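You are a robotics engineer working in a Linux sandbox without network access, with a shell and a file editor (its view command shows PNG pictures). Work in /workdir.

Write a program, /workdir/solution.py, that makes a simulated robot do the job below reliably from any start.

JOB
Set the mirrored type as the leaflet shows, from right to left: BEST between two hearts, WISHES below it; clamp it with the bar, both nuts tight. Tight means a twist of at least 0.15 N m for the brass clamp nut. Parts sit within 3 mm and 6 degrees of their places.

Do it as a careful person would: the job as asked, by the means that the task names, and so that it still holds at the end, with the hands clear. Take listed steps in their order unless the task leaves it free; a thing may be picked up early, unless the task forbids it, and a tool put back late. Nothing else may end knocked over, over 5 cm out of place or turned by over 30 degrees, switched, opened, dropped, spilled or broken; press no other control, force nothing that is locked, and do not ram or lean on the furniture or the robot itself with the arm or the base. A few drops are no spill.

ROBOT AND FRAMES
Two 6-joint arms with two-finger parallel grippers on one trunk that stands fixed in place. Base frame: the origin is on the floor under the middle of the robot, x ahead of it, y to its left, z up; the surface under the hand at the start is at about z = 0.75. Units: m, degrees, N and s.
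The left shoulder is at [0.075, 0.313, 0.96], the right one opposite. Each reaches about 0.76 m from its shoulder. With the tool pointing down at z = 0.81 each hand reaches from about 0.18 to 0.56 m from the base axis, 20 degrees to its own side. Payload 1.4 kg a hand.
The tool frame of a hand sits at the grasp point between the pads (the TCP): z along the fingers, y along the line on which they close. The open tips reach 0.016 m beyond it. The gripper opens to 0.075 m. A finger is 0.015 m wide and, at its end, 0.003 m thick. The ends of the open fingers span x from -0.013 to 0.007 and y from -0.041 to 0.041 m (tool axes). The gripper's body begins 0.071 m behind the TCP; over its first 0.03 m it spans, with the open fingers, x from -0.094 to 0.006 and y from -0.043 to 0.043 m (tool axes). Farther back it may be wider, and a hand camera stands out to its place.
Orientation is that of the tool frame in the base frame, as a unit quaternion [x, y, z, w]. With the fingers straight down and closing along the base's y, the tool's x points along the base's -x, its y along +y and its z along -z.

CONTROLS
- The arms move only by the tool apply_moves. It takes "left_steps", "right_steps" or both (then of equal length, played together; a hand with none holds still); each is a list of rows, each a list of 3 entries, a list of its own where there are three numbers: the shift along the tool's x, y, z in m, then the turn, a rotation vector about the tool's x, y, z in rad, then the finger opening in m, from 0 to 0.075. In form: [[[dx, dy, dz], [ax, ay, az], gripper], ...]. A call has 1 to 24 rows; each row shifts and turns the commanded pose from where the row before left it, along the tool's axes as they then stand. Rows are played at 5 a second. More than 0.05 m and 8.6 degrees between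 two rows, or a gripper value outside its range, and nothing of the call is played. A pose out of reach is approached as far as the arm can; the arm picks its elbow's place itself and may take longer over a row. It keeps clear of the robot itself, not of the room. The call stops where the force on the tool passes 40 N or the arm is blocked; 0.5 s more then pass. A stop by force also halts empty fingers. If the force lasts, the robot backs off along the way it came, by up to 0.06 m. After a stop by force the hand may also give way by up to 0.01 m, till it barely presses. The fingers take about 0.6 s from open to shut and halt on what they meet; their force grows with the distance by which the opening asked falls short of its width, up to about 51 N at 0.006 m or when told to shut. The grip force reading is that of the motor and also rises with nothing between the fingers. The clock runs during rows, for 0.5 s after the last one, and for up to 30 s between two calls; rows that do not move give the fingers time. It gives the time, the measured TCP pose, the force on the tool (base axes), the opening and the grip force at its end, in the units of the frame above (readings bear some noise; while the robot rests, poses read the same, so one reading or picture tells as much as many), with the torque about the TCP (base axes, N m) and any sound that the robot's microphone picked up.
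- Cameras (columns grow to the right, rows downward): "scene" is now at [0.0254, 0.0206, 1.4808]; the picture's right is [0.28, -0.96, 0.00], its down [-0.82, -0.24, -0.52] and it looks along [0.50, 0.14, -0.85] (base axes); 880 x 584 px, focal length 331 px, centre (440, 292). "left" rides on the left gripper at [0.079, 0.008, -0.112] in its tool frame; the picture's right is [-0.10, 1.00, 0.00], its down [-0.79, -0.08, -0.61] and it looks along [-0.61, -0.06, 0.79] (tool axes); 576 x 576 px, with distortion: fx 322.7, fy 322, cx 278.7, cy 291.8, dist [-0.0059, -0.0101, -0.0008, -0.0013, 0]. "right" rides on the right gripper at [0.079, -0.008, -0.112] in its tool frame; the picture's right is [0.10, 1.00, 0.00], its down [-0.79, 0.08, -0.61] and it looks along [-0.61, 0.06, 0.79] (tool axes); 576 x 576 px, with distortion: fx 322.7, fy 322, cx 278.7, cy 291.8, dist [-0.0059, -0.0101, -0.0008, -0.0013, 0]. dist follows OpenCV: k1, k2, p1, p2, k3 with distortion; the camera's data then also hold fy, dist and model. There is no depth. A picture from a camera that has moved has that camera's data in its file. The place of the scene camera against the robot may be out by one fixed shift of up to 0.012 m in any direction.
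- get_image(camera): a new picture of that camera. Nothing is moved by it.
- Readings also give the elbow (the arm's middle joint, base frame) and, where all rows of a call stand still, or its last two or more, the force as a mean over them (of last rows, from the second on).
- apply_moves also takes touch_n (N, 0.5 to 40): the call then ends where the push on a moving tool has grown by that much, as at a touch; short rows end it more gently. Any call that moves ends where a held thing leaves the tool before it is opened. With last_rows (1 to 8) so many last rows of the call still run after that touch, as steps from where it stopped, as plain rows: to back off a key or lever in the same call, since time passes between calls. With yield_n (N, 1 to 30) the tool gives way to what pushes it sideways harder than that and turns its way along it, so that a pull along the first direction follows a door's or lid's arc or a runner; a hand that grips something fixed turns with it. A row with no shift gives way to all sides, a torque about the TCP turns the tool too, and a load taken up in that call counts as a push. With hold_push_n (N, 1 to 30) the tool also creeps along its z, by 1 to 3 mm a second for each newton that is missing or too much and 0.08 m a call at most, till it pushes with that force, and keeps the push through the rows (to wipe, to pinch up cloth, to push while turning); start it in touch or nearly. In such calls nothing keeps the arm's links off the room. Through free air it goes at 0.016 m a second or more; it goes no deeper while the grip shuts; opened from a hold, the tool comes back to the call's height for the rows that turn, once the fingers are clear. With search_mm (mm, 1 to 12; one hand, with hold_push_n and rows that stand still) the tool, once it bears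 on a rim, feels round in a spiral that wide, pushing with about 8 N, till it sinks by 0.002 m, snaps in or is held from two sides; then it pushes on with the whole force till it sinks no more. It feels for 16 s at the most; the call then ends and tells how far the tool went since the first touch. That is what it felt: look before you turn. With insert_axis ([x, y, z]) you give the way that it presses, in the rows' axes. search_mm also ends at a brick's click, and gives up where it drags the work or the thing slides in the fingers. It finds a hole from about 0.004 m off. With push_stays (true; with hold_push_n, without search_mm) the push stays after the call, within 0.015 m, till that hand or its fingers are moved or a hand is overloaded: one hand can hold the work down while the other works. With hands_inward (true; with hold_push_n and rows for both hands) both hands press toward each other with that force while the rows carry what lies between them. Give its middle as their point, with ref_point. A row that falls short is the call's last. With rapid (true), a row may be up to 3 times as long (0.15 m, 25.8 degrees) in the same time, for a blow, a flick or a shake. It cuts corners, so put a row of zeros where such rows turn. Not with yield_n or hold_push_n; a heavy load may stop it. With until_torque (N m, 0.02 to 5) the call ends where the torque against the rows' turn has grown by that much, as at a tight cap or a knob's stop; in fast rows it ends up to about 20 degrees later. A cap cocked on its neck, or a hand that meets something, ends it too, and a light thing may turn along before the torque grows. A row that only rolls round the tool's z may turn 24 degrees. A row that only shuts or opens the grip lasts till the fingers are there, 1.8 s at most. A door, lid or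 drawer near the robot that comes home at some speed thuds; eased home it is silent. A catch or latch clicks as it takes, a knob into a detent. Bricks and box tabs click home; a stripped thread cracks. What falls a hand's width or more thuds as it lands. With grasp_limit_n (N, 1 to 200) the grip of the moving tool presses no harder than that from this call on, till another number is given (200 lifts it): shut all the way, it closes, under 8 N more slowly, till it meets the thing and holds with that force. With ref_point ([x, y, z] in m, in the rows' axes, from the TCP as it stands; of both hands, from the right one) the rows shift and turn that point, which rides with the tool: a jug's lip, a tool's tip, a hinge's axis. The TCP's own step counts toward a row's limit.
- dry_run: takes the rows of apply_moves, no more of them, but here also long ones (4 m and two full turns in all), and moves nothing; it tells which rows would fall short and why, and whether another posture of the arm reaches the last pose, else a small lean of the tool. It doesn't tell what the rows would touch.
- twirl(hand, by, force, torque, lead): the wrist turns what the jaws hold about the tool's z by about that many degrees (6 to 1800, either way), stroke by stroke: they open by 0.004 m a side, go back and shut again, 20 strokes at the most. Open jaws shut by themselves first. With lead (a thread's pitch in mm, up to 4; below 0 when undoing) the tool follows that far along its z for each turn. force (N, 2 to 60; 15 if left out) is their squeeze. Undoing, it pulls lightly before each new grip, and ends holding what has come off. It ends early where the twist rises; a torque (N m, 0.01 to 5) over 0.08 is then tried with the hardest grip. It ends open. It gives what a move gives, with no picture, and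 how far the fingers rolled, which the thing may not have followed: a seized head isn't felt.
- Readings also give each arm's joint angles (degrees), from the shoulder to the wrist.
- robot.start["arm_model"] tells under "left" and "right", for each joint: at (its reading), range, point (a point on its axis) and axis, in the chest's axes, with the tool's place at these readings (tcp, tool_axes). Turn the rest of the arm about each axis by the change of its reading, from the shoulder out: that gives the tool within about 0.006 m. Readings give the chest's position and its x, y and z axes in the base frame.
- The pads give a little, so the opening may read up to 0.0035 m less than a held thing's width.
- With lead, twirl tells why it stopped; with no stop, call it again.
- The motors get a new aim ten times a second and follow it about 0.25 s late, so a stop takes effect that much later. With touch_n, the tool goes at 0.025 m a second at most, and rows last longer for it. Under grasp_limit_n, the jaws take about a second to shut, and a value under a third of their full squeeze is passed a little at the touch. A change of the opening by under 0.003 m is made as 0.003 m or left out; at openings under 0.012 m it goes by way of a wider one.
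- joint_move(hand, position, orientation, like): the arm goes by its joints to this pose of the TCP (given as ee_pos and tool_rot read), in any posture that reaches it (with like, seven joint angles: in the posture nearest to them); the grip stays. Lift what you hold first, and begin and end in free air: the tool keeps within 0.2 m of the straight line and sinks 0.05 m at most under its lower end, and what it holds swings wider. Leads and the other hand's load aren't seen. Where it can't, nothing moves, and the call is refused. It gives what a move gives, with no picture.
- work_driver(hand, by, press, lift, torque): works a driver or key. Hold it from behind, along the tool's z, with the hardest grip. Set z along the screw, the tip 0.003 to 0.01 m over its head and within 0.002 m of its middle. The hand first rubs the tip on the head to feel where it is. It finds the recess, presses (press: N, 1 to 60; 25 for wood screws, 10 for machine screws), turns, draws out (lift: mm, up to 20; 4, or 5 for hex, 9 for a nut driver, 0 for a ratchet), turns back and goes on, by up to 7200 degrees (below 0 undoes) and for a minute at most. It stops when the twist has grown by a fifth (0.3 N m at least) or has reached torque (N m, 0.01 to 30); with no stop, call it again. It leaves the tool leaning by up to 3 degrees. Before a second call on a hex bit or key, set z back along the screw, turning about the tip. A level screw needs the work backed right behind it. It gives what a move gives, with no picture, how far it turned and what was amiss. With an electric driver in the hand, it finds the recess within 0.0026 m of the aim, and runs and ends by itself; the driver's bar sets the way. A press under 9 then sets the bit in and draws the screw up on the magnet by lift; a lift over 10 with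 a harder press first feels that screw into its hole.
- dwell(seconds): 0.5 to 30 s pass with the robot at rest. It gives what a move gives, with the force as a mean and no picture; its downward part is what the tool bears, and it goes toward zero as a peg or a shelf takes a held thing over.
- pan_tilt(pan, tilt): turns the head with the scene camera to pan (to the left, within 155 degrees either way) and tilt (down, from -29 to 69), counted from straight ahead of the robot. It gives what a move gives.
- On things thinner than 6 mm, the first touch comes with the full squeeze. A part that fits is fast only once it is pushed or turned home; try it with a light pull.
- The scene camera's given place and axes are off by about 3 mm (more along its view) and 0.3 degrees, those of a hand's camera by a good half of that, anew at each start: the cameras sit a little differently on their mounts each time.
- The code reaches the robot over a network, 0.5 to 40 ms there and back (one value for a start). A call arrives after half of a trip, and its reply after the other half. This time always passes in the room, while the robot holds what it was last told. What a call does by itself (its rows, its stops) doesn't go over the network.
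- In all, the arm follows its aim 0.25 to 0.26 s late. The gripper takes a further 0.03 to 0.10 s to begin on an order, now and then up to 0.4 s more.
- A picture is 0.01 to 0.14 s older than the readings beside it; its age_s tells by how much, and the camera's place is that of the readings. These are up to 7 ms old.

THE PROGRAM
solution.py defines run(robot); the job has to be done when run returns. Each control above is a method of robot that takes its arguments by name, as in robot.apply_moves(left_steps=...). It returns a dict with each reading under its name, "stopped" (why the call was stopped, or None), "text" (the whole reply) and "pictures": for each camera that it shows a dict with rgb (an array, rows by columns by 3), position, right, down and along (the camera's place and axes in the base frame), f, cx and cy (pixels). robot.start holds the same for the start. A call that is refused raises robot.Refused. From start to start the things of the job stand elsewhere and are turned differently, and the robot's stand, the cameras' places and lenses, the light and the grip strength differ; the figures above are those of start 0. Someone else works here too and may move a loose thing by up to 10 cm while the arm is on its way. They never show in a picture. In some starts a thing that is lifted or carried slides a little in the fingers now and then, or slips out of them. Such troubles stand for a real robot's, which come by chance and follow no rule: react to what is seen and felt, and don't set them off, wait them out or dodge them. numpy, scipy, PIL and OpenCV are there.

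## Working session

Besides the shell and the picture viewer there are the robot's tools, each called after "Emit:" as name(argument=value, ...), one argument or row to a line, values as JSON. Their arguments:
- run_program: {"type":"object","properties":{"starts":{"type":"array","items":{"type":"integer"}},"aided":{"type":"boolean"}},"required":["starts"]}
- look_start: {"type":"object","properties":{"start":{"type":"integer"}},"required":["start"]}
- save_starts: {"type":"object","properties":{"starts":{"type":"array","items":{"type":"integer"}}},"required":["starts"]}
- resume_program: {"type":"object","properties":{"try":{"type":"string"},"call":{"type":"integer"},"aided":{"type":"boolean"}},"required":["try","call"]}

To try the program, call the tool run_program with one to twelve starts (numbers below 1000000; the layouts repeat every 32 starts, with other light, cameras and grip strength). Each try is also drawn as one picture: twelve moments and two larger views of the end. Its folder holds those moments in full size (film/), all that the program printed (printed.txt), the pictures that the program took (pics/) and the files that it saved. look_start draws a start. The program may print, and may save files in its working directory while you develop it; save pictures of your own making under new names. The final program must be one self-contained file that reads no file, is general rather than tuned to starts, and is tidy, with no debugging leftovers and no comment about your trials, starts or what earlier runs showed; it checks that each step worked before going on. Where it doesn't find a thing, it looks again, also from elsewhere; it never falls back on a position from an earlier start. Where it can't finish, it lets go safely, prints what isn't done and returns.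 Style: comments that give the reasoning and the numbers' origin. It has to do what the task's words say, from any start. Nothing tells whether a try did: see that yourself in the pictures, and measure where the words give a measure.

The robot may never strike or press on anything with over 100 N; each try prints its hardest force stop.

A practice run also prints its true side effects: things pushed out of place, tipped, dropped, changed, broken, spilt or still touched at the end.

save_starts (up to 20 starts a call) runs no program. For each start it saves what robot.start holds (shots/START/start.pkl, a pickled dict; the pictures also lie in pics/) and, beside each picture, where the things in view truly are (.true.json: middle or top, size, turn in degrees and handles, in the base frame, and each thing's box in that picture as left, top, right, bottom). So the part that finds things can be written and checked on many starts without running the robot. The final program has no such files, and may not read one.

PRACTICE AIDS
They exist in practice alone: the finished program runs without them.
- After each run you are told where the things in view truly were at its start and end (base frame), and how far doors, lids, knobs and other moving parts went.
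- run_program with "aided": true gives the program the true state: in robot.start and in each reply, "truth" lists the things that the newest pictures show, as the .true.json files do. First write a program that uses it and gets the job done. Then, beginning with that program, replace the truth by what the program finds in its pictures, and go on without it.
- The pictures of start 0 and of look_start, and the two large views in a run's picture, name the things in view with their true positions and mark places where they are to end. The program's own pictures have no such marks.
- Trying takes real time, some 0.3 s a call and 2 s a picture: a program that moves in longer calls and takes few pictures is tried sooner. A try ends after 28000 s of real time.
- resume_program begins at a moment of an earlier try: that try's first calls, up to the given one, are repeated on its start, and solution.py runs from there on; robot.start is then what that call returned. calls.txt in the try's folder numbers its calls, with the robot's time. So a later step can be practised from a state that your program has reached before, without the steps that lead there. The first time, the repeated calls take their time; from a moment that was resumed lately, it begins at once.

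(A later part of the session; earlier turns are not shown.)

```bash
cd /workdir; cat src/o_nuts.py; sed -n 236,470p runs/032_start29/dev.txt | cut -c1-200
```

```text
# ---------------------------------------------------------------- the nuts
# A hand that points straight down hardly reaches the studs, so it may lean, and it turns the nut in
# strokes round the stud's axis rather than round its own. Heights are those of a nut's middle.

NUT_START = STUD_HEIGHT + 5      # mm; it lies on the stud's tip
NUT_CAUGHT = 20.8                # the tip has centred it, and it lies on the thread's first turn
NUT_SEAT = BAR_SEAT + 8 + 5      # it lies on the bar
PITCH = 1.0                      # mm a turn
NUT_WIDTH = 24 * MM
TIGHT = 0.28                     # N m as read; 0.15 are asked for, and friction adds 0.05 to 0.1
JAW_STEP = 15                    # degrees between a nut's jaws
FLIP = pose(about(EX, 180))


def on_stud(side, height, yaw=0.0, aside=(0, 0)):
    """A nut's pose in the chase's frame; aside is in mm and turns with it."""
    return pose(about(EZ, yaw), [0, side * STUD_Y, height * MM]) @ pose(pos=np.array([*aside, 0]) * MM)


def strokes(costs):
    """From costs by hand and heading, those of clockwise strokes by length (1 to 10 steps), hand and first heading."""
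    worst = np.maximum.accumulate([np.roll(costs, step, 1) for step in range(11)])[1:]
    return worst + (3.0 / np.arange(1, 11)).reshape(-1, *[1] * costs.ndim)


def arc(start, end):
    """The turns of a stroke's rows, the first being that of its beginning."""
    return np.linspace(start, end, int(abs(end - start) / 7.6) + 2)


def starting_costs(hands, world, nut, side):
    """Of each grip for putting the nut on the stud and giving it a first stroke, either face up."""
    options = []
    for flip in (np.eye(4), FLIP):
        T = world.chase @ on_stud(side, NUT_CAUGHT) @ flip
        costs = grip_costs(hands, world, nut, T) + 1.5 * obliqueness(hands[0], T @ GRIPS[Nut].tools) ** 2
        options.append(strokes(costs).min((0, 2), keepdims=True)[0] + 0 * GRIPS[Nut].widths[:, None, None])
    return np.min(options, 0)


def start_nut(hand, world, side):
    """Puts the nut over the stud and gives it a first stroke."""
    nut = hand.part
    if hand.grip[2, 2] > 0:
        hand.grip = FLIP @ hand.grip
    hand.grip = pose(about(EZ, -heading(hand.grip[:3, 0]))) @ hand.grip      # the nut's x now points to the camera
    tools = np.array([world.chase @ on_stud(side, NUT_CAUGHT, yaw) @ hand.grip for yaw in range(0, 360, JAW_STEP)])
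    costs = strokes((strain(hand, tools) + crowding(world, tools, hand.width + SLACK, nut))[None])[:, 0]
    if not np.isfinite(costs.min()):
        raise Failure("there is no room to put the nut on")
    steps, first = np.unravel_index(costs.argmin(), costs.shape)
    first, length = first * JAW_STEP, (steps + 1) * JAW_STEP
    dbg('   first stroke', first, length, costs.min())

    def tool(height, turn, aside=(0, 0)):
        return world.seen @ on_stud(side, height, first - turn, aside) @ hand.grip

    def pressing(push, *where):
        return hand.bearing(tool(*where), apply(world.seen, [0, side * STUD_Y, STUD_HEIGHT * MM]), -push * EZ)

    def place():
        return (inv(world.seen @ on_stud(side, 0, first)) @ hand.pose @ inv(hand.grip))[:3, 3] / MM

    def note_(tag):
        rel = inv(world.seen) @ hand.pose @ inv(hand.grip)
        dbg('   ' + tag, (rel[:3, 3] - [0, side * STUD_Y, 0]) * 1000, rel[:3, 2], '%.1f' % heading(rel[:3, 0]), hand.opening, hand.reply[hand.name + '_ft_torque'], truth(hand, 'nut'), hand.reply.get('sound'))

    hand.travel(tool(NUT_START + 25, 0), world)
    missed, slant = [], obliqueness(hand, tool(NUT_START, 0))
    allowance = np.array([-3.0 * slant, 0])      # a held nut shows some 3 mm farther off than it is
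    for _ in range(10):
        aside = allowance + next_aim(missed, (1.2 + 1.5 * slant, 1.2))
        for height in (16, 9):
            hand.steer(tool(NUT_START + height, 0, aside))
        view = hand.look()
        dbg('   held', check_held(hand, view, world))
        see_chase(view, world, hand)
        hand.steer(tool(NUT_START + 3, 0, aside))
        note_('hover')
        hand.play([pressing(push, NUT_START + height, 0, aside) for height, push in ((1, 0), (-1, 0), (-2, 1), (-3, 2), (-3, 2.5))])
        note_('land')
        feel_range(hand, place()[2] - NUT_START)
        early = place()[2] < (NUT_START + NUT_CAUGHT) / 2
        missed.append(place()[:2] - allowance)
        dbg('   aim', aside, missed[-1])
        try:
            hand.play([pressing(2.5, NUT_START - 3, turn, aside) for turn in arc(0, length)[1:]])
            note_('forth')
            # A nut that has taken the thread doesn't follow a light pull. The joints' friction eats 5 mm of it.
            before = hand.pose
            hand.go(hand.biased(shifted(before, 13 * MM * EZ)), shift=0.005)
        except Failure:
            let_go(hand, hand.width)      # it may be on its thread by now, and must not be pulled at
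            raise
        note_('pull')
        if hand.pose[2, 3] < before[2, 3] + 3.5 * MM:
            break
        hand.play(hand.line(hand.aim, hand.biased(tool(NUT_START + 20, length)), 0.01)
                  + [hand.joints(hand.biased(tool(NUT_START + 25, turn)))[0] for turn in arc(length, 0)[1:]])
    else:
        raise Failure("the nut didn't go onto its stud")
    nut.side, nut.height, nut.home = side, NUT_CAUGHT - PITCH * length / (360 if early else 720), True
    nut.pose = world.chase @ on_stud(side, nut.height)
    world.parts.append(nut)
    let_go(hand, hand.width)


def see_nut(views, world, side):
    """The nut that these views show on the stud, if any. It is home if it sits square on the thread."""
    for view in views:
        trace(view)
    nuts = [Nut(world.seen @ on_stud(side, height)) for height in (NUT_SEAT, NUT_SEAT + 3, NUT_CAUGHT, NUT_START)]
    for nut in nuts:
        nut.screens = world.type_boxes
        nut.merit = refine(nut, views, loose(2, 3)) * (warmth(nut, views) > Nut.warmth)
    nut = max(nuts, key=lambda nut: nut.merit)
    # The height shows up to 1.5 mm too great, which would have the nut run into its seat unawares.
    nut.side, nut.height = side, (inv(world.seen) @ nut.pose)[2, 3] / MM - 1.5
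    nut.home = nut.height < NUT_CAUGHT + 1.5 and nut.pose[2, 2] > np.cos(np.radians(10))
    dbg('   see nut', ['%.2f' % n.merit for n in nuts], '%.1f' % nut.height, nut.pose[2, :3], nut.home)
    return nut if nut.merit > 0.5 else None


def choose_strokes(hands, world, nut):
    """The hand, its grip at a stroke's beginning, and the stroke's length in degrees."""
    costs = strokes(grip_costs(hands, world, nut, world.chase @ on_stud(nut.side, NUT_CAUGHT)))
    if not np.isfinite(costs.min()):
        raise Failure("there is no room to turn the nut")
    steps, h, j, k, v = np.unravel_index(costs.argmin(), costs.shape)
    return hands[h], GRIPS[Nut].tools[j, k, v], (steps + 1) * JAW_STEP


def turn_nut(hand, world, nut, grip, length, down_to):
    """Turns the nut till it is tight or, by the count of its turns, down to that height. Returns
    the twist that it has withstood three times."""
    gap, twists = NUT_WIDTH + SLACK + 2 * MM, [0.0] * 3
    # Fingers that reach below the bar's top shut on the bar. Their lowest corner keeps 2.8 mm over it,
    # and a little more while the nut is high.
    lowest = BAR_SEAT + 8 + 2.8 - apply(grip, finger_points(0, 1, [TIP / MM]))[:, 2].min() / MM

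    def tool(turn, lift=0.0):
        return world.seen @ on_stud(nut.side, max(lowest + nut.rise, nut.height - 2.5) + lift, -turn) @ grip

    def take_hold():
        for _ in range(5):
            above = hand.steer(tool(0))
            if above < -1.2 * MM:
                hand.steer(tool(0, 2), gap, by_way_of=[tool(0, 9)])
            elif above < 1.8 * MM:
                break
        hand.play([0.0])
        note_('shut %d %.1f' % (_, above * 1000))

    def check_hold():
        """The pads give by 1.1 to 2 mm on the nut, and by less than 0.5 mm with a finger on the bar."""
        given = NUT_WIDTH - hand.opening
        if not 0.5 * MM < given < 4 * MM:
            nut.rise += 1.0 if given < 4 * MM else 0.0
            let_go(hand, NUT_WIDTH)
            raise Lost(nut) if given > NUT_WIDTH / 2 else Failure("the fingers didn't close on the nut")

    def note_(tag):
        rel = inv(world.seen) @ hand.pose @ inv(grip)
        dbg('   ' + tag, '%.1f' % -heading(rel[:3, 0]), rel[:3, 3] * 1000 - [0, nut.side * 108, 0], 'dq6 %.2f' % np.degrees(hand.q - inverse(hand.name, hand.command)[0])[5], 'M', hand.reply[hand.name + '_ft_torque'][2], hand.reply[hand.name + '_gripper_force'], hand.opening, [t for t in truth(hand, 'clamp') if abs(t[0][1] - 108 * nut.side) < 9 or abs(t[0][1]) < 9] if tag[0] != 's' else '', hand.reply.get('sound'))

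    hand.travel(tool(0, 36), world, gap)
    hand.steer(tool(0, 22))
    see_chase(hand.look(), world, hand)
    for lift in (12, 2):
        hand.steer(tool(0, lift))
    for stroke in itertools.count():
        end, turn, loaded = min(length, (nut.height - down_to) / PITCH * 360), 0.0, 0
        # The seat is soft: the twist builds up over half a turn. There it is read every few degrees, and the
        # grip is taken anew before the fingers, which slip at 0.3 to 0.5 N m, have rolled off the rim.
        free = nut.height - PITCH * end / 360 > NUT_SEAT + 0.3
        take_hold()
        check_hold()
        while turn < end and loaded < 4 and sorted(twists)[-3] < TIGHT:
            turns = arc(turn, end if free else min(end, turn + (12 if max(twists[-3:]) > 0.17 else 30)))
            hand.play([hand.joints(hand.biased(tool(ahead)))[0] for ahead in turns[1:]])
            check_hold()
            turn = turns[-1]
            twists.append(hand.reply[hand.name + "_ft_torque"][2])
            loaded += twists[-1] > 0.17
            note_('stroke %d %.2f' % (stroke, nut.height - PITCH * turn / 360))
        nut.height -= PITCH * turn / 360
        if sorted(twists)[-3] >= TIGHT or nut.height < down_to + 0.05 or stroke > 30:
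            break
        # The joints' friction eats 5 mm of the way up, and as much of the way down.
        hand.steer(tool(0, 2), gap, by_way_of=[tool(back, 9) for back in arc(turn, 0)])
        if stroke % 5 == 4:
            see_chase(hand.look(), world, hand)
    hand.play([gap] + hand.line(hand.aim, lifted(hand.aim, HOVER), 0.015))
    note_('end')
    return sorted(twists)[-3]
   bar check 0.75 [  -1.81  108.45    4.52   -4.13 -107.53    6.22] [([-2, 0, 6], 0, -90.0)]
CHECKPOINT bar t=708.0
   chase [ 0.78 -0.48  0.38] 0.95 537 1
   chase [0.67 0.63 0.31] 0.90 307 1
   chase [-1.74  0.26 -0.65] 0.96 357 1
   see nut ['0.00', '0.00', '0.00', '0.00'] 13.0 [-0.02 -0.01  1.  ] True
## nut right cost 2.43 at [  47. -326.   -7.] up [ 0. -0.  1.] z [-0.17  0.   -0.98] w 24.0 home t=716
   reached [ 0.15 -0.54  0.3 ]
   took 0.71 [-1.13 -0.4  -0.04] 0.1 0.0223
   first stroke 270 150 0.30600650643697924
   held 0.6841721132897604
   chase [-2.06 -1.76 -0.76] 0.81 226 1
   hover [ 0.26  0.88 28.75] [-0.  0.  1.] -90.0 0.0223 [-0.02, 0.05, -0.05] [([-3, -108, 30], 0, -69.0), ([-108, -278, -16], 0, -173.0)] None
   land [-0.55  2.02 24.29] [-0. -0.  1.] -90.0 0.0223 [0.04, 0.01, 0.02] [([-3, -108, 26], 0, -69.0), ([-108, -278, -16], 0, -173.0)] None
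   aim [-1.99  0.  ] [-0.03 -0.55]
   forth [ 1.45  1.12 19.21] [-0.01  0.    1.  ] 120.6 0.0223 [0.0, 0.03, 0.07] [([-1, -107, 20], 0, 141.0), ([-108, -278, -16], 0, -173.0)] None
   pull [-0.18  1.4  19.27] [0.   0.01 1.  ] 120.5 0.0223 [0.12, -0.16, 0.05] [([-1, -107, 21], 0, 140.0), ([-108, -278, -16], 0, -173.0)] None
## turn -1 right 150 [ 0.    0.17 -0.98] [ 0.   -2.43 13.79] t=739
   chase [-2.44 -0.75  0.24] 0.87 389 1
   shut 0 0.4 -0.1 [ 1.07  0.22 17.76] dq6 0.02 M 0.01 58.9 0.0226  None
   stroke 0 20.18 149.3 [ 0.62  3.29 17.31] dq6 0.35 M 0.05 59.2 0.0223  None
   shut 0 -1.0 0.1 [ 1.15  0.05 15.61] dq6 -0.17 M -0.03 58.8 0.0223  None
   stroke 1 19.76 149.2 [ 1.31  2.09 15.22] dq6 0.41 M 0.06 58.9 0.0223  None
   shut 1 -0.2 -0.1 [ 1.33  0.83 16.59] dq6 -0.21 M 0.02 59.4 0.0223  None
   stroke 2 19.34 149.5 [ 1.28  0.57 15.77] dq6 0.18 M 0.11 58.7 0.0223  None
   shut 0 0.2 -0.4 [ 1.14  0.16 16.64] dq6 0.00 M -0.06 59.3 0.0223  None
   stroke 3 18.92 149.0 [ 0.76  2.66 15.88] dq6 0.27 M 0.07 58.8 0.0223  None
   shut 0 0.3 0.1 [ 0.88 -0.05 16.39] dq6 -0.22 M 0.0 59.1 0.0223  None
   stroke 4 18.51 149.0 [ 0.9   2.07 16.4 ] dq6 0.62 M 0.07 58.6 0.0223  None
   chase [-1.79 -2.37 -0.71] 0.85 228 1
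   shut 0 -0.5 -0.5 [ 0.77  1.23 16.01] dq6 0.03 M 0.01 59.3 0.0223  None
   stroke 5 18.09 149.0 [ 0.17  3.71 15.72] dq6 0.26 M 0.07 59.1 0.0223  None
   shut 0 -0.7 -0.2 [ 0.43 -0.37 16.28] dq6 -0.05 M 0.02 58.6 0.0223  None
   stroke 6 17.67 149.1 [ 0.09  4.86 16.15] dq6 0.23 M 0.04 58.7 0.0223  None
   shut 0 0.2 -0.0 [ 1.16 -0.04 17.04] dq6 -0.20 M 0.0 58.9 0.0223  None
   stroke 7 17.26 149.0 [ 0.42  4.51 16.74] dq6 0.39 M 0.08 58.8 0.0223  None
   shut 0 -0.0 -0.2 [ 0.66  1.29 16.35] dq6 -0.21 M -0.02 59.3 0.0223  None
   stroke 8 16.84 148.9 [ 0.29  3.03 15.47] dq6 0.47 M 0.06 59.1 0.0223  None
   shut 0 -0.7 -0.3 [ 0.37 -0.83 15.65] dq6 0.10 M 0.0 58.7 0.0223  None
   stroke 9 16.42 148.9 [-0.43  5.64 15.63] dq6 0.35 M 0.03 59.3 0.0223  None
   chase [-2.24 -1.71 -0.06] 0.85 212 1
   shut 0 -0.5 -0.2 [ 0.75  1.04 15.8 ] dq6 -0.05 M 0.03 58.8 0.0223  None
   stroke 10 16.01 149.3 [ 0.9   2.85 16.03] dq6 0.42 M 0.08 58.8 0.0221  None
   shut 0 -0.8 -0.2 [ 0.45  1.88 15.82] dq6 -0.25 M 0.0 59.3 0.0221  None
   stroke 11 15.59 149.5 [ 1.2   3.11 15.97] dq6 -0.12 M 0.04 58.9 0.0221  None
   shut 0 -0.4 -0.2 [ 0.7   0.46 16.1 ] dq6 -0.16 M 0.02 58.8 0.0221  None
   stroke 12 15.40 68.4 [-1.16  1.02 15.56] dq6 0.34 M 0.07 59.2 0.0221  None
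   end 68.5 [-2.73  1.3  55.36] dq6 0.05 M 0.02 0.0 0.0382 [([-2, 0, 6], 0, -90.0), ([-1, -107, 15], 0, 68.0)] None
CHECKPOINT screw-1False t=893.3
## nut right cost 3.09 at [-109. -281.  -16.] up [0. 0. 1.] z [ 0.  0. -1.] w 24.0 ('stop', array([-180., -150.]), array([-0.09,  0.15,  0.98])) t=893
   reached [ 1.77 -1.55  0.85]
   took 0.75 [ 0.17 -0.34 -0.93] 0.2 0.0223
   put nut 0.74 [-0.33 -2.44 -0.32] 3.7
## nut left cost 2.20 at [-180. -152.  -16.] up [ 0. -0.  1.] z [-0.  0. -1.] w 24.0 home t=910
   reached [ 1.01 -0.67 -0.18]
   took 0.75 [ 0.2  -0.84 -1.03] 0.0 0.0223
   first stroke 210 150 0.300000013361857
   held 0.7576198257080609
   chase [-0.94  1.83 -0.27] 0.90 444 5
   hover [-0.96  0.02 26.92] [0.01 0.   1.  ] -149.9 0.0223 [-0.01, -0.04, 0.05] [([-1, -107, 15], 0, 68.0), ([-3, 108, 27], 1, -40.0)] None
   land [ 1.73 -0.56 25.37] [-0.    0.01  1.  ] -149.9 0.0223 [0.08, -0.06, 0.04] [([-1, -107, 15], 0, 68.0), ([-1, 107, 26], 1, -40.0)] None
   aim [-1.56  0.  ] [0.34 1.35]
   forth [-2.41 -1.96 20.15] [0.01 0.   1.  ] 60.8 0.0223 [0.01, 0.13, 0.08] [([-1, -107, 15], 0, 68.0), ([-1, 109, 20], 0, 170.0)] None
   pull [-3.67 -0.04 20.96] [0.01 0.   1.  ] 60.8 0.0223 [0.12, 0.0, 0.06] [([-1, -107, 15], 0, 68.0), ([-1, 109, 20], 0, 169.0)] None
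## turn 1 left 150 [ 0.  0. -1.] [ 0.  0. 14.] t=940
   chase [-0.89  1.91 -0.66] 0.94 446 1
   shut 0 -0.1 0.2 [ 0.33  0.02 17.01] dq6 -0.43 M 0.01 58.6 0.0223  None
   stroke 0 20.18 149.4 [-1.24 -0.98 16.78] dq6 0.30 M 0.08 59.2 0.0221  None
   shut 0 -1.1 -0.1 [-0.72  0.34 15.82] dq6 -0.39 M -0.02 58.8 0.0223  None
   stroke 1 19.76 149.3 [-0.69 -0.11 15.49] dq6 0.18 M 0.07 59.1 0.0223  None
   shut 1 0.9 -0.2 [-0.66  0.19 17.89] dq6 0.06 M 0.01 58.8 0.0223  None
   stroke 2 19.34 149.4 [-0.48  0.05 17.48] dq6 0.43 M 0.02 58.7 0.0223  None
   shut 1 0.3 -0.2 [-0.76 -0.2  16.3 ] dq6 -0.21 M 0.01 58.8 0.0223  None
   stroke 3 18.92 149.0 [-0.46 -0.38 15.99] dq6 0.51 M 0.05 58.9 0.0221  None
   shut 0 1.5 -0.1 [ 0.46  1.18 17.61] dq6 -0.43 M -0.02 59.2 0.0223  None
   stroke 4 18.51 149.0 [-0.89 -1.14 17.59] dq6 0.54 M 0.04 59.0 0.0221  None
   chase [ 0.13  2.31 -0.5 ] 0.92 436 1
   shut 0 -0.2 -0.4 [-0.04  1.41 15.19] dq6 -0.10 M -0.02 58.4 0.0223  None
   stroke 5 18.09 149.5 [-1.27  0.11 14.48] dq6 0.01 M 0.07 58.6 0.0221  None
   shut 1 0.8 0.1 [ 0.2  -0.07 16.27] dq6 -0.28 M -0.01 59.1 0.0221  None
   stroke 6 17.67 149.1 [-1.38 -0.82 15.67] dq6 0.72 M 0.08 58.7 0.0221  None
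   shut 1 0.3 -0.0 [-0.26  0.31 15.39] dq6 -0.16 M 0.04 59.5 0.0221  None
   stroke 7 17.26 149.7 [-0.97 -0.26 15.37] dq6 0.04 M 0.1 58.9 0.0221  None
   shut 0 1.7 -0.2 [ 0.36  1.25 17.29] dq6 0.14 M 0.0 58.6 0.0221  None
   stroke 8 16.84 149.1 [-1.19 -1.01 16.77] dq6 0.83 M 0.07 58.8 0.0221  None
   shut 0 0.7 -0.0 [-0.02  0.88 16.48] dq6 -0.35 M 0.01 59.2 0.0221  None
   stroke 9 16.42 148.7 [-0.89  0.03 16.17] dq6 0.79 M 0.06 59.0 0.0221  None
   chase [-0.38  2.31 -0.28] 0.90 452 1
   shut 0 -0.7 -0.2 [-0.25  0.26 14.51] dq6 0.12 M -0.01 59.4 0.0221  None
   stroke 10 16.01 149.9 [-0.57 -0.32 14.48] dq6 -0.05 M 0.06 58.6 0.0221  None
   shut 1 0.7 -0.1 [ 0.3   0.6  16.69] dq6 -0.24 M -0.04 58.9 0.0221  None
   stroke 11 15.59 149.1 [-0.65 -0.5  16.17] dq6 0.29 M 0.06 59.3 0.0221  None
   shut 2 0.5 0.0 [ 1.17  0.96 16.17] dq6 -0.27 M 0.0 58.9 0.0221  None
   stroke 12 15.51 29.2 [ 0.51 -1.12 15.89] dq6 0.56 M 0.01 58.6 0.0221  None
   stroke 12 15.42 59.5 [ 0.71 -1.76 16.21] dq6 0.41 M 0.12 59.0 0.0221  None
   stroke 12 15.34 89.3 [ 0.36 -2.23 16.35] dq6 0.56 M 0.06 58.3 0.0221  None
   stroke 12 15.26 119.3 [ 0.11 -1.02 16.06] dq6 0.38 M 0.06 59.4 0.0221  None
   stroke 12 15.17 149.4 [-0.87 -0.52 15.87] dq6 0.36 M 0.08 58.9 0.0221  None
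   shut 0 -0.5 -0.2 [ 0.3   1.17 14.59] dq6 -0.16 M -0.03 58.6 0.0221  None
   stroke 13 15.09 29.0 [-0.59 -0.31 14.39] dq6 0.77 M 0.09 59.3 0.0221  None
   stroke 13 15.01 58.9 [ 0.78  0.06 14.8 ] dq6 0.63 M 0.07 59.1 0.0221  None
   stroke 13 14.92 88.9 [ 0.22 -1.24 15.15] dq6 0.69 M 0.1 59.3 0.0221  None
   stroke 13 14.84 118.9 [-0.2  -0.83 14.57] dq6 0.81 M 0.12 58.9 0.0221  None
   stroke 13 14.76 149.1 [-0.91 -0.5  14.18] dq6 0.53 M 0.12 59.0 0.0221  None
   shut 0 -0.2 -0.2 [-0.44  0.5  15.48] dq6 -0.06 M 0.04 58.9 0.0221  None
   stroke 14 14.67 27.8 [-1.14  0.61 15.4 ] dq6 1.65 M 0.26 59.1 0.0221  None
   stroke 14 14.64 39.5 [-0.96 -0.66 15.66] dq6 2.13 M 0.34 58.5 0.0221  None
   stroke 14 14.61 50.8 [-1.89 -0.52 15.44] dq6 2.71 M 0.48 59.6 0.0221  None
   stroke 14 14.57 62.3 [-0.55 -0.88 15.89] dq6 3.21 M 0.45 58.6 0.0221  None
   STOP a pose was out of its reach [-0.02, -0.01, 0.04] clock: 1130.3
left_ee_pos: [0.4525, 0.1479, 0.7998]
left_tool_rot: [0.248, 0.969, -0.003, 0.002]
left_ft_force: [-0.2, 0.5, 0.4]
left_ft_torque: [-0.02, -0.01, 0.04]
left_finger_gap: 0.0382
left_gripper_force: 0.0
left_joint angles: [21.8, 51.2, 0.0, 72.2, 56.2, 89.7, -6.9]
left_elbow: [0.27, 0.2161, 1.1249]
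left hand out of reach, approached as far as the arm can: row 1 (row 1: the arm can't take
   FAIL: the left hand was stopped: a pose was out of its reach
   chase [-0.49 -1.15  0.32] 0.91 784 1
   chase [0.13 0.11 0.64] 0.96 421 1
   chase [-0.07  0.67 -0.09] 0.97 755 1
   chase [-2.39  2.1  -1.25] 0.83 788 1
   chase [-0.84  3.   -0.95] 0.92 782 1
   chase [ 0.83 -0.43 -0.61] 0.93 549 2
   misses 0:0.5 1:0.0 2:0.0 3:0.5 4:0.2 5:0.5 6:0.5 7:0.0 8:0.0 9:0.7 10:0.2 11:0.0
   found []
## turn 1 left 150 [ 0.  0. -1.] [ 0.  0. 14.] t=1173
   chase [-0.86  2.39 -1.37] 0.89 477 1
   shut 0 -0.7 -0.1 [-0.45  0.21 14.57] dq6 0.19 M 0.03 59.1 0.0221  None
   stroke 0 14.49 26.3 [ 0.25 -0.92 14.75] dq6 3.51 M 0.44 58.7 0.0226  None
   stroke 0 14.46 39.9 [-0.4  -1.07 15.01] dq6 1.88 M 0.17 59.1 0.0226  None
   stroke 0 14.42 50.2 [ 0.92 -1.44 15.08] dq6 3.65 M 0.48 58.7 0.0223  None
   stroke 0 14.39 62.7 [ 0.92 -1.7  15.14] dq6 3.16 M 0.42 59.1 0.0228  None
   STOP a pose was out of its reach [-0.01, -0.01, 0.02] clock: 1188.6
left_ee_pos: [0.4536, 0.1471, 0.7976]
left_tool_rot: [0.253, 0.967, -0.003, 0.002]
left_ft_force: [0.1, -0.4, 0.0]
left_ft_torque: [-0.01, -0.01, 0.02]
left_finger_gap: 0.0377
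left_gripper_force: 0.1
left_joint angles: [21.9, 51.7, 0.0, 71.8, 56.2, 89.7, -7.4]
left_elbow: [0.271, 0.215, 1.124]
left hand out of reach, approached as far as the arm can: row 1 (row 1: the arm can't take 
   FAIL: the left hand was stopped: a pose was out of its reach
   chase [-0.8  -1.41  0.29] 0.90 791 2
   chase [0.04 0.11 1.08] 0.96 421 1
   chase [-0.53  0.55 -0.88] 0.96 748 1
   chase [-2.06  2.31 -1.92] 0.82 783 1
   chase [-2.06  1.84 -2.74] 0.90 771 1
   chase [ 1.31 -0.02 -0.63] 0.92 542 4
   misses 0:0.7 1:0.0 2:0.2 3:0.2 4:0.2 5:0.5 6:0.5 7:0.5 8:0.0 9:0.5 10:0.2 11:0.0
   found []
## turn 1 left 150 [ 0.  0. -1.] [ 0.  0. 14.] t=1231
   chase [-0.51  2.29 -0.61] 0.90 496 1
   shut 1 -0.6 -0.0 [-0.43 -0.   14.9 ] dq6 0.16 M 0.03 59.4 0.0228  None
   stroke 0 14.31 26.0 [ 2.45 -0.7  14.7 ] dq6 3.57 M 0.58 58.6 0.0221  None
   stroke 0 14.27 40.5 [ 5.64 -2.38 15.34] dq6 1.45 M 0.13 59.0 0.0218  None
   STOP stopped in row 1 (left hand): the held thing left the tool; the commanded pose is now the measured one [-0.03, 0.01, 0.04] 
   FAIL: the left hand was stopped: stopped in row 1 (left hand): the held thing left the tool; the commanded pose is now the measured one
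   chase [-0.97 -1.44  0.28] 0.90 750 1
   chase [-0.31  0.24  0.03] 0.95 429 1
   chase [-0.54  1.37 -0.76] 0.96 734 1
   chase [-2.8   2.83 -1.87] 0.83 774 1
   chase [-1.32  2.53 -2.38] 0.89 776 1
   chase [ 1.17 -0.35 -0.45] 0.76 543 2
   misses 0:0.7 1:0.0 2:0.5 3:0.2 4:0.5 5:0.5 6:0.5 7:0.5 8:0.5 9:0.5 10:0.2 11:0.0
   found []
## turn 1 left 150 [ 0.  0. -1.] [ 0.  0. 14.] t=1290
   chase [-0.22  2.77 -0.94] 0.87 483 5
   shut 0 0.4 0.1 [-0.69  0.03 15.54] dq6 -0.14 M 0.08 59.6 0.0226  None
   stroke 0 14.31 25.6 [ 2.96 -1.44 15.21] dq6 3.74 M 0.62 59.1 0.0221  None
   stroke 0 14.27 40.4 [ 4.88 -2.5  15.37] dq6 1.35 M 0.15 59.0 0.0221  None
   stroke 0 14.24 51.3 [ 7.38 -4.68 15.62] dq6 2.38 M 0.23 59.4 0.0218  None
   STOP stopped in row 2 (left hand): the held thing left the tool; the commanded pose is now the measured one [0.02, -0.04, 0.01] 
   FAIL: the left hand was stopped: stopped in row 2 (left hand): the held thing left the tool; the commanded pose is now the measured one
   chase [-0.59 -0.95 -0.17] 0.90 748 1
   chase [-0.08  0.09  0.89] 0.96 427 1
   chase [ 0.04  0.66 -0.05] 0.95 745 1
   chase [-3.33  2.54 -2.74] 0.81 766 1
   chase [-1.73  2.55 -2.99] 0.90 767 1
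   chase [ 1.1   0.21 -0.33] 0.89 544 7
   misses 0:0.7 1:0.0 2:0.2 3:0.0 4:0.0 5:0.5 6:0.5 7:0.5 8:0.5 9:0.7 10:0.0 11:0.0
   found []
## turn 1 left 150 [ 0.  0. -1.] [ 0.  0. 14.] t=1347
   chase [ 0.1   2.4  -0.95] 0.85 482 1
   shut 0 -0.8 -0.2 [-0.49  1.14 14.57] dq6 -0.12 M 0.13 58.6 0.0226  None
   stroke 0 14.31 25.8 [ 1.69 -0.44 14.77] dq6 3.57 M 0.41 59.0 0.0221  None
   stroke 0 14.27 39.7 [ 4.07 -1.52 14.73] dq6 1.88 M 0.15 59.3 0.0221  None
   stroke 0 14.24 51.1 [ 6.92 -4.12 15.37] dq6 2.52 M 0.42 58.7 0.0218  None
   STOP stopped in row 2 (left hand): the held thing left the tool; the commanded pose is now the measured one [0.01, -0.05, -0.02] 
   FAIL: the left hand was stopped: stopped in row 2 (left hand): the held thing left the tool; the commanded pose is now the measured one
   chase [-0.87 -1.06 -0.03] 0.90 756 1
   chase [-0.09  0.24  0.69] 0.94 454 1
   chase [-0.25  0.08 -0.63] 0.96 743 1
   chase [-2.19  1.81 -2.46] 0.84 798 1
   chase [-0.93  2.99 -2.22] 0.89 779 1
   chase [ 0.78  0.03 -1.08] 0.88 539 2
   misses 0:0.7 1:0.0 2:0.5 3:0.0 4:0.0 5:0.5 6:0.2 7:0.5 8:0.5 9:0.5 10:0.0 11:0.0
   found []
## turn 1 left 150 [ 0.  0. -1.] [ 0.  0. 14.] t=1405
   chase [ 0.22  2.32 -1.31] 0.85 482 1
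   shut 0 -0.3 -0.1 [-0.75  0.8  15.29] dq6 0.17 M 0.15 59.5 0.0226  None
   stroke 0 14.31 26.5 [ 2.12 -0.66 15.08] dq6 3.30 M 0.56 59.1 0.0221  None
   stroke 0 14.27 40.0 [ 4.87 -2.04 15.52] dq6 1.84 M 0.09 59.4 0.0221  None
   stroke 0 14.24 51.5 [ 6.33 -3.66 15.78] dq6 2.39 M 0.37 58.7 0.0214  None
   STOP stopped in row 2 (left hand): the held thing left the tool; the commanded pose is now the measured one [-0.01, 0.02, 0.02] 
   FAIL: the left hand was stopped: stopped in row 2 (left hand): the held thing left the tool; the commanded pose is now the measured one
   chase [-0.74 -0.95 -0.21] 0.90 746 1
   chase [0.07 0.41 0.73] 0.96 424 1
   chase [-1.17  0.81 -0.77] 0.96 745 1
   chase [-0.95  2.35 -2.73] 0.82 771 1
   chase [-1.22  2.31 -2.74] 0.90 774 1
   chase [ 0.55  0.24 -0.7 ] 0.87 547 1
   misses 0:0.7 1:0.0 2:0.5 3:0.0 4:0.0 5:0.5 6:0.2 7:0.5 8:0.5 9:0.7 10:0.0 11:0.0
   found []
## turn 1 left 150 [ 0.  0. -1.] [ 0.  0. 14.] t=1462
   chase [-0.32  2.77 -2.02] 0.86 451 1
   shut 0 0.6 -0.1 [ 0.64  0.8  15.97] dq6 -0.19 M 0.12 58.9 0.0223  None
   stroke 0 14.31 26.4 [ 1.75 -0.73 15.68] dq6 3.16 M 0.43 58.9 0.0221  None
   stroke 0 14.27 38.0 [ 4.44 -1.92 16.02] dq6 3.52 M 0.46 59.0 0.0226  None
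   stroke 0 14.24 51.1 [ 5.67 -3.5  15.99] dq6 2.61 M 0.32 58.7 0.0216  None
   end 53.6 [-2.36  2.27 55.34] dq6 0.07 M 0.07 0.1 0.0377 [([-2, 1, 6], 0, -90.0), ([-1, 109, 14], 0, 140.0)] None
CHECKPOINT screw1True t=1476.8
## turn -1 right 150 [ 0.    0.17 -0.98] [ 0.   -2.43 13.79] t=1476
   chase [-2.75  2.67 -1.95] 0.85 412 1
   shut 0 0.6 0.0 [ 2.52 -0.3  16.82] dq6 0.25 M -0.04 59.3 0.0223  None
   stroke 0 15.32 28.6 [ 4.23 -1.13 16.53] dq6 1.70 M 0.29 58.9 0.0221  None
   stroke 0 15.28 40.3 [ 3.76 -0.37 16.91] dq6 1.83 M 0.23 58.8 0.0221  None
   stroke 0 15.25 52.4 [ 4.21 -0.64 17.14] dq6 1.84 M 0.23 59.6 0.0221  None
   stroke 0 15.22 64.1 [ 3.69 -0.31 16.43] dq6 2.04 M 0.24 59.2 0.0221  None
   shut 0 -0.4 -0.2 [ 1.8   0.21 16.83] dq6 -0.06 M -0.01 58.8 0.0223  None
   stroke 1 15.18 9.9 [ 2.75 -0.88 16.92] dq6 2.10 M 0.23 59.1 0.0221  None
   stroke 1 15.15 21.6 [ 2.82 -0.27 16.95] dq6 2.28 M 0.31 58.9 0.0221  None
```

```bash
cd /workdir; cat src/g_hand.py
```

```text
# ---------------------------------------------------------------- one arm with its hand and camera

OPEN = 0.075
ROW_SHIFT, ROW_TURN = 0.045, 8.0      # a little under what a row may hold
CALL_ROWS = 24
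BODY_ROW = 385                        # from here down a hand's camera shows the gripper's body
TRAVEL_MARGIN = 0.012                 # a moving arm lags and cuts corners by about a centimetre
FIRST_JOINT_LAG = np.radians(0.12)    # how far it stops short, from its readings
JOINT_SPRINGS = np.array([80, 80, 80, 10, 10, 10.0])      # N m a radian: force readings over the joints' lag
# dry_run refuses poses in which the hand's outermost points come nearer to the chest than this.
CHEST_FRONT, CHEST_HALF = 0.14, 0.40
BULK = np.array([(104, 0, -128), (92, 0, -105), (-94, 45, -55), (-94, -45, -55), (-44, 45, -130), (-44, -45, -130),
                 (-80, 0, -195), (-8, 0, -195)]) * MM


def nudge(x):
    return pose(rotation(x[3:6]), x[:3])


def hide_hand(view, gap, levels=((17, 0, -12), (-12, -22, -36, -62))):
    for side, part in itertools.product((-1, 1), levels):
        view.hide(apply(view.tool, finger_points(gap, side, part)), 4)


class Hand:
    """Takes and gives true poses. The readings differ from these by the joints' offsets and a
    shift of the arm's base, which are fitted to pictures of the chase."""

    # Expected sizes: offsets of the six joints, the base's shift and turn, the camera's on its mount.
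    ERROR_SIGMA = np.concatenate([np.radians([0.8, 0.8, 0.8, 4, 4, 4]), loose(15, 0.7), loose(1.2, 0.2)])

    def __init__(self, robot, name):
        self.robot, self.name = robot, name
        self.side = 1.0 if name == "left" else -1.0
        self.reply = robot.start
        self.command = read_pose(robot.start, name)
        self.blank = View(robot.start["pictures"][name], BODY_ROW)      # for its lens and what the hand hides
        self.blank.tool = self.command
        hide_hand(self.blank, OPEN)
        self.mount = inv(self.command) @ self.blank.given
        self.errors = np.zeros(18)
        self.samples = []
        self.gap = OPEN
        self.margin = 0.05
        self.bias = np.zeros(6)       # shift and turn of the command that bring the tool to its aim
        self.part = self.grip = None  # what the hand holds, and the tool's pose in that part's frame
        self.width = 0.0              # of that part between the fingers
        self.felt = False             # whether its range from the camera is known by touch
        self.parking, self.parked = pose(tool_down(-20 * self.side), [0.27, 0.44 * self.side, 0.93]), False

    # ---- true poses and readings

    def base(self, errors):
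        origin = pose(pos=ARM_BASE[self.name])
        return origin @ nudge(errors[6:12]) @ inv(origin)

    def true_pose(self, q, errors=None):
        errors = self.errors if errors is None else errors
        return self.base(errors) @ forward(self.name, q + errors[:6])

    def joints(self, T):
        """The readings that put the tool at true poses (..., 4, 4), and the room to the arm's limits."""
        q, room = inverse(self.name, inv(self.base(self.errors)) @ T)
        q = q - self.errors[:6]
        return q, np.minimum(room, np.degrees(np.minimum(q - JOINT_LOW, JOINT_HIGH - q).min(-1)))

    def room(self, T):
        """Also to the robot's own body, for which 3 mm count as a degree."""
        points = BULK @ np.swapaxes(T[..., :3, :3], -1, -2) + T[..., None, :3, 3]
        ahead = np.maximum(points[..., 0] - CHEST_FRONT, np.abs(points[..., 1]) - CHEST_HALF).min(-1)
        return np.minimum(self.joints(T)[1], ahead / (3 * MM))

    @property
    def q(self):
        return inverse(self.name, read_pose(self.reply, self.name))[0]

    @property
    def pose(self):
        return self.true_pose(self.q)

    @property
    def aim(self):
        """The true pose that is commanded."""
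        return self.true_pose(inverse(self.name, self.command)[0])

    @property
    def camera_in_tool(self):
        return self.mount @ nudge(self.errors[12:])

    @property
    def opening(self):
        return self.reply[self.name + "_finger_gap"]

    @property
    def holding(self):
        return self.part is not None and abs(self.opening - self.width) < 5 * MM

    def look(self):
        view = View(self.robot.get_image(camera=self.name)["pictures"][self.name], BODY_ROW)
        view.q = inverse(self.name, view.given @ inv(self.mount))[0]
        view.tool = self.true_pose(view.q)
        view.camera = view.tool @ self.camera_in_tool
        hide_hand(view, self.opening)
        return view

    def learn(self, view, seen, chase):
        """Refits the errors, given that the chase showed at the pose seen in this view."""
        self.samples.append((view.q, inv(view.camera) @ seen))

        def misses(errors):
            mount, out = self.mount @ nudge(errors[12:]), []
            for q, local in self.samples:
                off = inv(chase) @ self.true_pose(q, errors) @ mount @ local
                # The joints' play leaves about 1 mm and 0.25 degrees that no fixed error explains.
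                out.append(np.concatenate([off[:3, 3] / MM, cv2.Rodrigues(off[:3, :3])[0].ravel() / np.radians(0.25)]))
            return np.array(out)

        for _ in range(3):
            miss = misses(self.errors)
            jacobian = np.stack([(misses(self.errors + 1e-5 * d) - miss).ravel() / 1e-5 for d in np.eye(18)], 1)
            weight = np.repeat(1 / (1 + (miss ** 2).mean(1) / 4), 6) if len(miss) > 3 else np.ones(miss.size)
            self.errors = self.errors - np.linalg.solve(
                (jacobian.T * weight) @ jacobian + np.diag(self.ERROR_SIGMA ** -2),
                (jacobian.T * weight) @ miss.ravel() + self.errors / self.ERROR_SIGMA ** 2)

    # ---- moving

    def line(self, start, end, shift=ROW_SHIFT, turn=ROW_TURN):
        """The joints' readings along a straight way, one set a row."""
        count = int(max(1, np.ceil(distance(start, end) / shift), np.ceil(angle(start, end) / turn)))
        return list(self.joints(np.array([between(start, end, (k + 1) / count) for k in range(count)]))[0])

    def swing(self, a, b):
        """Rows in which each joint turns evenly from readings a to b, which never leaves the reach."""
        poses = [forward(self.name, a + (b - a) * k / 8) for k in range(9)]
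        steps = list(zip(poses, poses[1:]))
        count = max(8 * max(max(distance(*s) / ROW_SHIFT, angle(*s) / ROW_TURN) for s in steps),
                    np.degrees(np.abs(b - a)[:4]).max() / ROW_TURN)
        count = int(np.ceil(count - 1e-3))
        return [a + (b - a) * (k + 1) / count for k in range(count)]

    def play(self, path, gap=None):
        """Plays joint readings as rows; a plain number among them is a row that only sets the opening.
        A stop is a failure."""
        self.gap, self.parked = self.gap if gap is None else gap, False
        steps, last = [], self.command
        for item in path if len(path) else [self.gap]:
            if np.isscalar(item):
                self.gap = item
                steps.append((None, item))
                continue
            T = forward(self.name, item)
            count = int(max(1, np.ceil(distance(last, T) / 0.049), np.ceil(angle(last, T) / 8.4)))
            steps += [(between(last, T, (k + 1) / count), self.gap) for k in range(count)]
            last = T
        for first in range(0, len(steps), CALL_ROWS):
            rows, command = [], self.command
            for T, opening in steps[first:first + CALL_ROWS]:
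                # Rows are rounded here, so that the command that is kept is the one that is played.
                step = np.eye(4) if T is None else inv(command) @ T
                shift, turn = step[:3, 3].round(4), rotvec(step[:3, :3]).round(3)
                rows.append([shift.tolist(), turn.tolist(), float(opening)])
                command = command @ pose(rotation(turn), shift)
            self.reply = self.robot.apply_moves(**{self.name + "_steps": rows})
            self.command = command
            if self.reply["stopped"] or "out of reach" in self.reply["text"]:
                why = self.reply["stopped"] or "a pose was out of its reach"
                dbg('   STOP', why, self.reply[self.name + '_ft_torque'], '' if self.reply['stopped'] else self.reply['text'][:400])
                self.resync()
                # A part that has just been let go may still be reported as leaving the fingers.
                if "left the tool" in why and self.part is None and self.gap > 0:
                    ahead = [q for q in path if not np.isscalar(q)]
                    return self.play(ahead[np.argmin([np.abs(q - self.q).max() for q in ahead]):] if ahead else [])
                raise Failure(f"the {self.name} hand was stopped: {why}")

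    def resync(self):
        """After a stop of either arm the robot's command isn't known; this sets it to where the tool is."""
        self.command = read_pose(self.reply, self.name)
        try:
            self.reply = self.robot.joint_move(hand=self.name, position=list(self.reply[self.name + "_ee_pos"]),
                                               orientation=list(self.reply[self.name + "_tool_rot"]),
                                               like=list(self.reply[self.name + "_joint angles"]))
        except self.robot.Refused:
            pass

    def go(self, T, gap=None, shift=ROW_SHIFT):
        self.play(self.line(self.aim, T, shift), gap)

    def biased(self, T):
        return pose(rotation(self.bias[3:]) @ T[:3, :3], T[:3, 3] + self.bias[:3])

    def steer(self, T, gap=None, shift=0.01, by_way_of=()):
        """Goes to T in free air and learns the bias of the command. Weight and friction leave the
        tool up to a centimetre off, by much the same in steps of one direction. Returns how far
        over T the tool has come to rest."""
        stops = [self.aim] + [self.biased(stop) for stop in (*by_way_of, T)]
        path = [q for a, b in zip(stops, stops[1:]) for q in self.line(a, b, shift)]
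        if by_way_of:
            path.insert(0, gap)
        else:      # the first joint hardly moves on the way down, so it is led by its friction's angle
            path[-1][0] += FIRST_JOINT_LAG * np.tanh((self.joints(T)[0][0] - self.q[0]) / np.radians(0.1))
        self.play(path, gap)
        now = self.pose
        self.bias = self.bias + 0.7 * np.concatenate([T[:3, 3] - now[:3, 3], rotvec(T[:3, :3] @ now[:3, :3].T)])
        return now[2, 3] - T[2, 3]

    def bearing(self, T, point, force):
        """The command with which the tool stays at T while it presses with this force at this point."""
        q = self.joints(self.biased(T))[0]
        frames = joint_frames(self.name, q + self.errors[:6])
        torques = [(frame[:3, :3] @ axis) @ np.cross(point - frame[:3, 3], force) for frame, axis in zip(frames, JOINT_AXES)]
        return q + torques / JOINT_SPRINGS

    def raised(self, T, by, ahead):
        """Higher up and farther ahead, but drawn in toward the shoulder as far as the reach asks for."""
        inward = unit((ARM_BASE[self.name] - T[:3, 3]) * [1, 1, 0])
        ahead = np.clip(ahead - T[0, 3], 0, 0.1)
        options = np.array([shifted(T, by * (EZ + pull * inward) + ahead * EX) for pull in (0.0, 0.2, 0.5, 1.0)])
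        return options[np.argmax(np.minimum(self.room(options), 8))]

    def route(self, T, world, gap):
        """The lowest way to T that keeps the margin, or else the one that comes nearest to it."""
        start, best = self.aim, (-np.inf, None)
        carried = None if self.part is None else apply(inv(self.grip), self.part.hull)
        low = min(start[2, 3], T[2, 3])
        for rise, ahead in itertools.product((0.0, 0.025, 0.05, 0.08, 0.12), (0.0, 0.36)):
            ends = [self.raised(end, max(0.0, rise - 0.7 * (end[2, 3] - low)), ahead) for end in (start, T)]
            stops = self.joints(np.array([start] + ends + [T]))[0]
            fine = np.concatenate([np.linspace(a, b, 2 + int(np.degrees(np.abs(b - a) * [3, 3, 3, 2, 2, 1]).max() / 5))
                                   for a, b in zip(stops, stops[1:])])
            tools = np.array([self.true_pose(q) for q in fine])
            spare = world.clearance(tools, gap, carried=carried, limit=self.margin + 0.01)
            # Near its ends the way can't have more room than the ends themselves.
            steps = [np.linalg.norm(tools[:, :3, 3] - end[:3, 3], axis=1) for end in (start, T)]
            wanted = np.minimum(self.margin, np.minimum(spare[0] + 0.2 * steps[0], spare[-1] + 0.2 * steps[1]) - 2 * MM)
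            room = self.room(np.concatenate([tools, ends]))
            merit = min(0.0, (spare - wanted).min(), (room.min() - min(4, room[0] - 0.5, self.room(T) - 0.5)) * MM)
            if merit > best[0]:
                best = merit, [q for a, b in zip(stops, stops[1:]) for q in self.swing(a, b)]
            if best[0] == 0:
                break
        if best[0] < -0.6 * self.margin:
            raise Failure(f"there is no free way for the {self.name} hand")
        return best[1]

    def travel(self, T, world, gap=None):
        wide = self.opening if self.part is not None else max(self.gap, self.gap if gap is None else gap)
        self.bias = np.zeros(6)
        self.play(self.route(T, world, wide), gap)

    def park(self, world):
        if not self.parked:
            self.travel(self.parking, world)
            self.parked = True

    def viewpoint(self, target, R, away, lead=25.0):
        """The tool pose at which the camera sees the target from that far, lead degrees off the
        fingers' line; about 25 puts it in the free part of the picture, above the fingertips."""
        sight = R @ np.array([-np.sin(np.radians(lead)), 0.0, np.cos(np.radians(lead))])
        return pose(R, target - away * sight - R @ self.mount[:3, 3])
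```

```bash
cd /workdir; ls runs/032_start29; grep -n "1130\.\|1188\." runs/032_start29/calls.txt | cut -c1-600; sed -n 470,500p runs/032_start29/dev.txt | cut -c1-200; grep -rh "out of reach" runs/0*/calls.txt runs/0*/printed.txt 2>/dev/null | cut -c1-400 | sort | uniq -c | sort -rn | head
```

```text
C.pkl
cache_0.1705_0.4845_1.0849_0.0272_-0.0156_1.4814.pkl
calls.txt
cp_bar.pkl
cp_fill0.pkl
cp_fill1.pkl
cp_fill10.pkl
cp_fill11.pkl
cp_fill2.pkl
cp_fill3.pkl
cp_fill4.pkl
cp_fill5.pkl
cp_fill6.pkl
cp_fill7.pkl
cp_fill8.pkl
cp_fill9.pkl
cp_screw-1False.pkl
cp_screw-1True.pkl
cp_screw1True.pkl
cp_survey.pkl
cp_type.pkl
dev.txt
film
film.png
moves.pkl
pics
printed.txt
solution.py
views.pkl
775:775 1130.3 s apply_moves
817:817 1188.6 s apply_moves
   stroke 1 15.15 21.6 [ 2.82 -0.27 16.95] dq6 2.28 M 0.31 58.9 0.0221  None
   stroke 1 15.12 33.8 [ 3.89 -1.3  17.28] dq6 2.28 M 0.37 59.4 0.0221  None
   end 35.8 [-0.46 -2.08 54.53] dq6 0.24 M -0.03 0.1 0.0382 [([-2, 1, 6], 0, -90.0), ([-1, -107, 15], 0, -18.0)] None
CHECKPOINT screw-1True t=1500.6
>> The type is set and clamped, and both nuts are tight.
      2 Not done: setting the type, laying the bar, tightening the nuts (the block is out of reach).
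      1 left hand out of reach, approached as far as the arm can: row 13 (row 13: joint 4 at its end (1 is at the shoulder); short by 0.011 m and 0.0 degrees)
      1 dict_keys(['stopped', 'text', 'clock', 'left_ee_pos', 'left_tool_rot', 'left_ft_force', 'left_ft_torque', 'left_finger_gap', 'left_gripper_force', 'left_joint angles', 'left_elbow', 'left hand out of reach, approached as far as the arm can', 'right_ee_pos', 'right_tool_rot', 'right_ft_force', 'right_ft_torque', 'right_finger_gap', 'right_gripper_force', 'right_joint angles', 'right_elbow', "left j
      1 Not done: tightening the nuts (the nut is out of reach).
```

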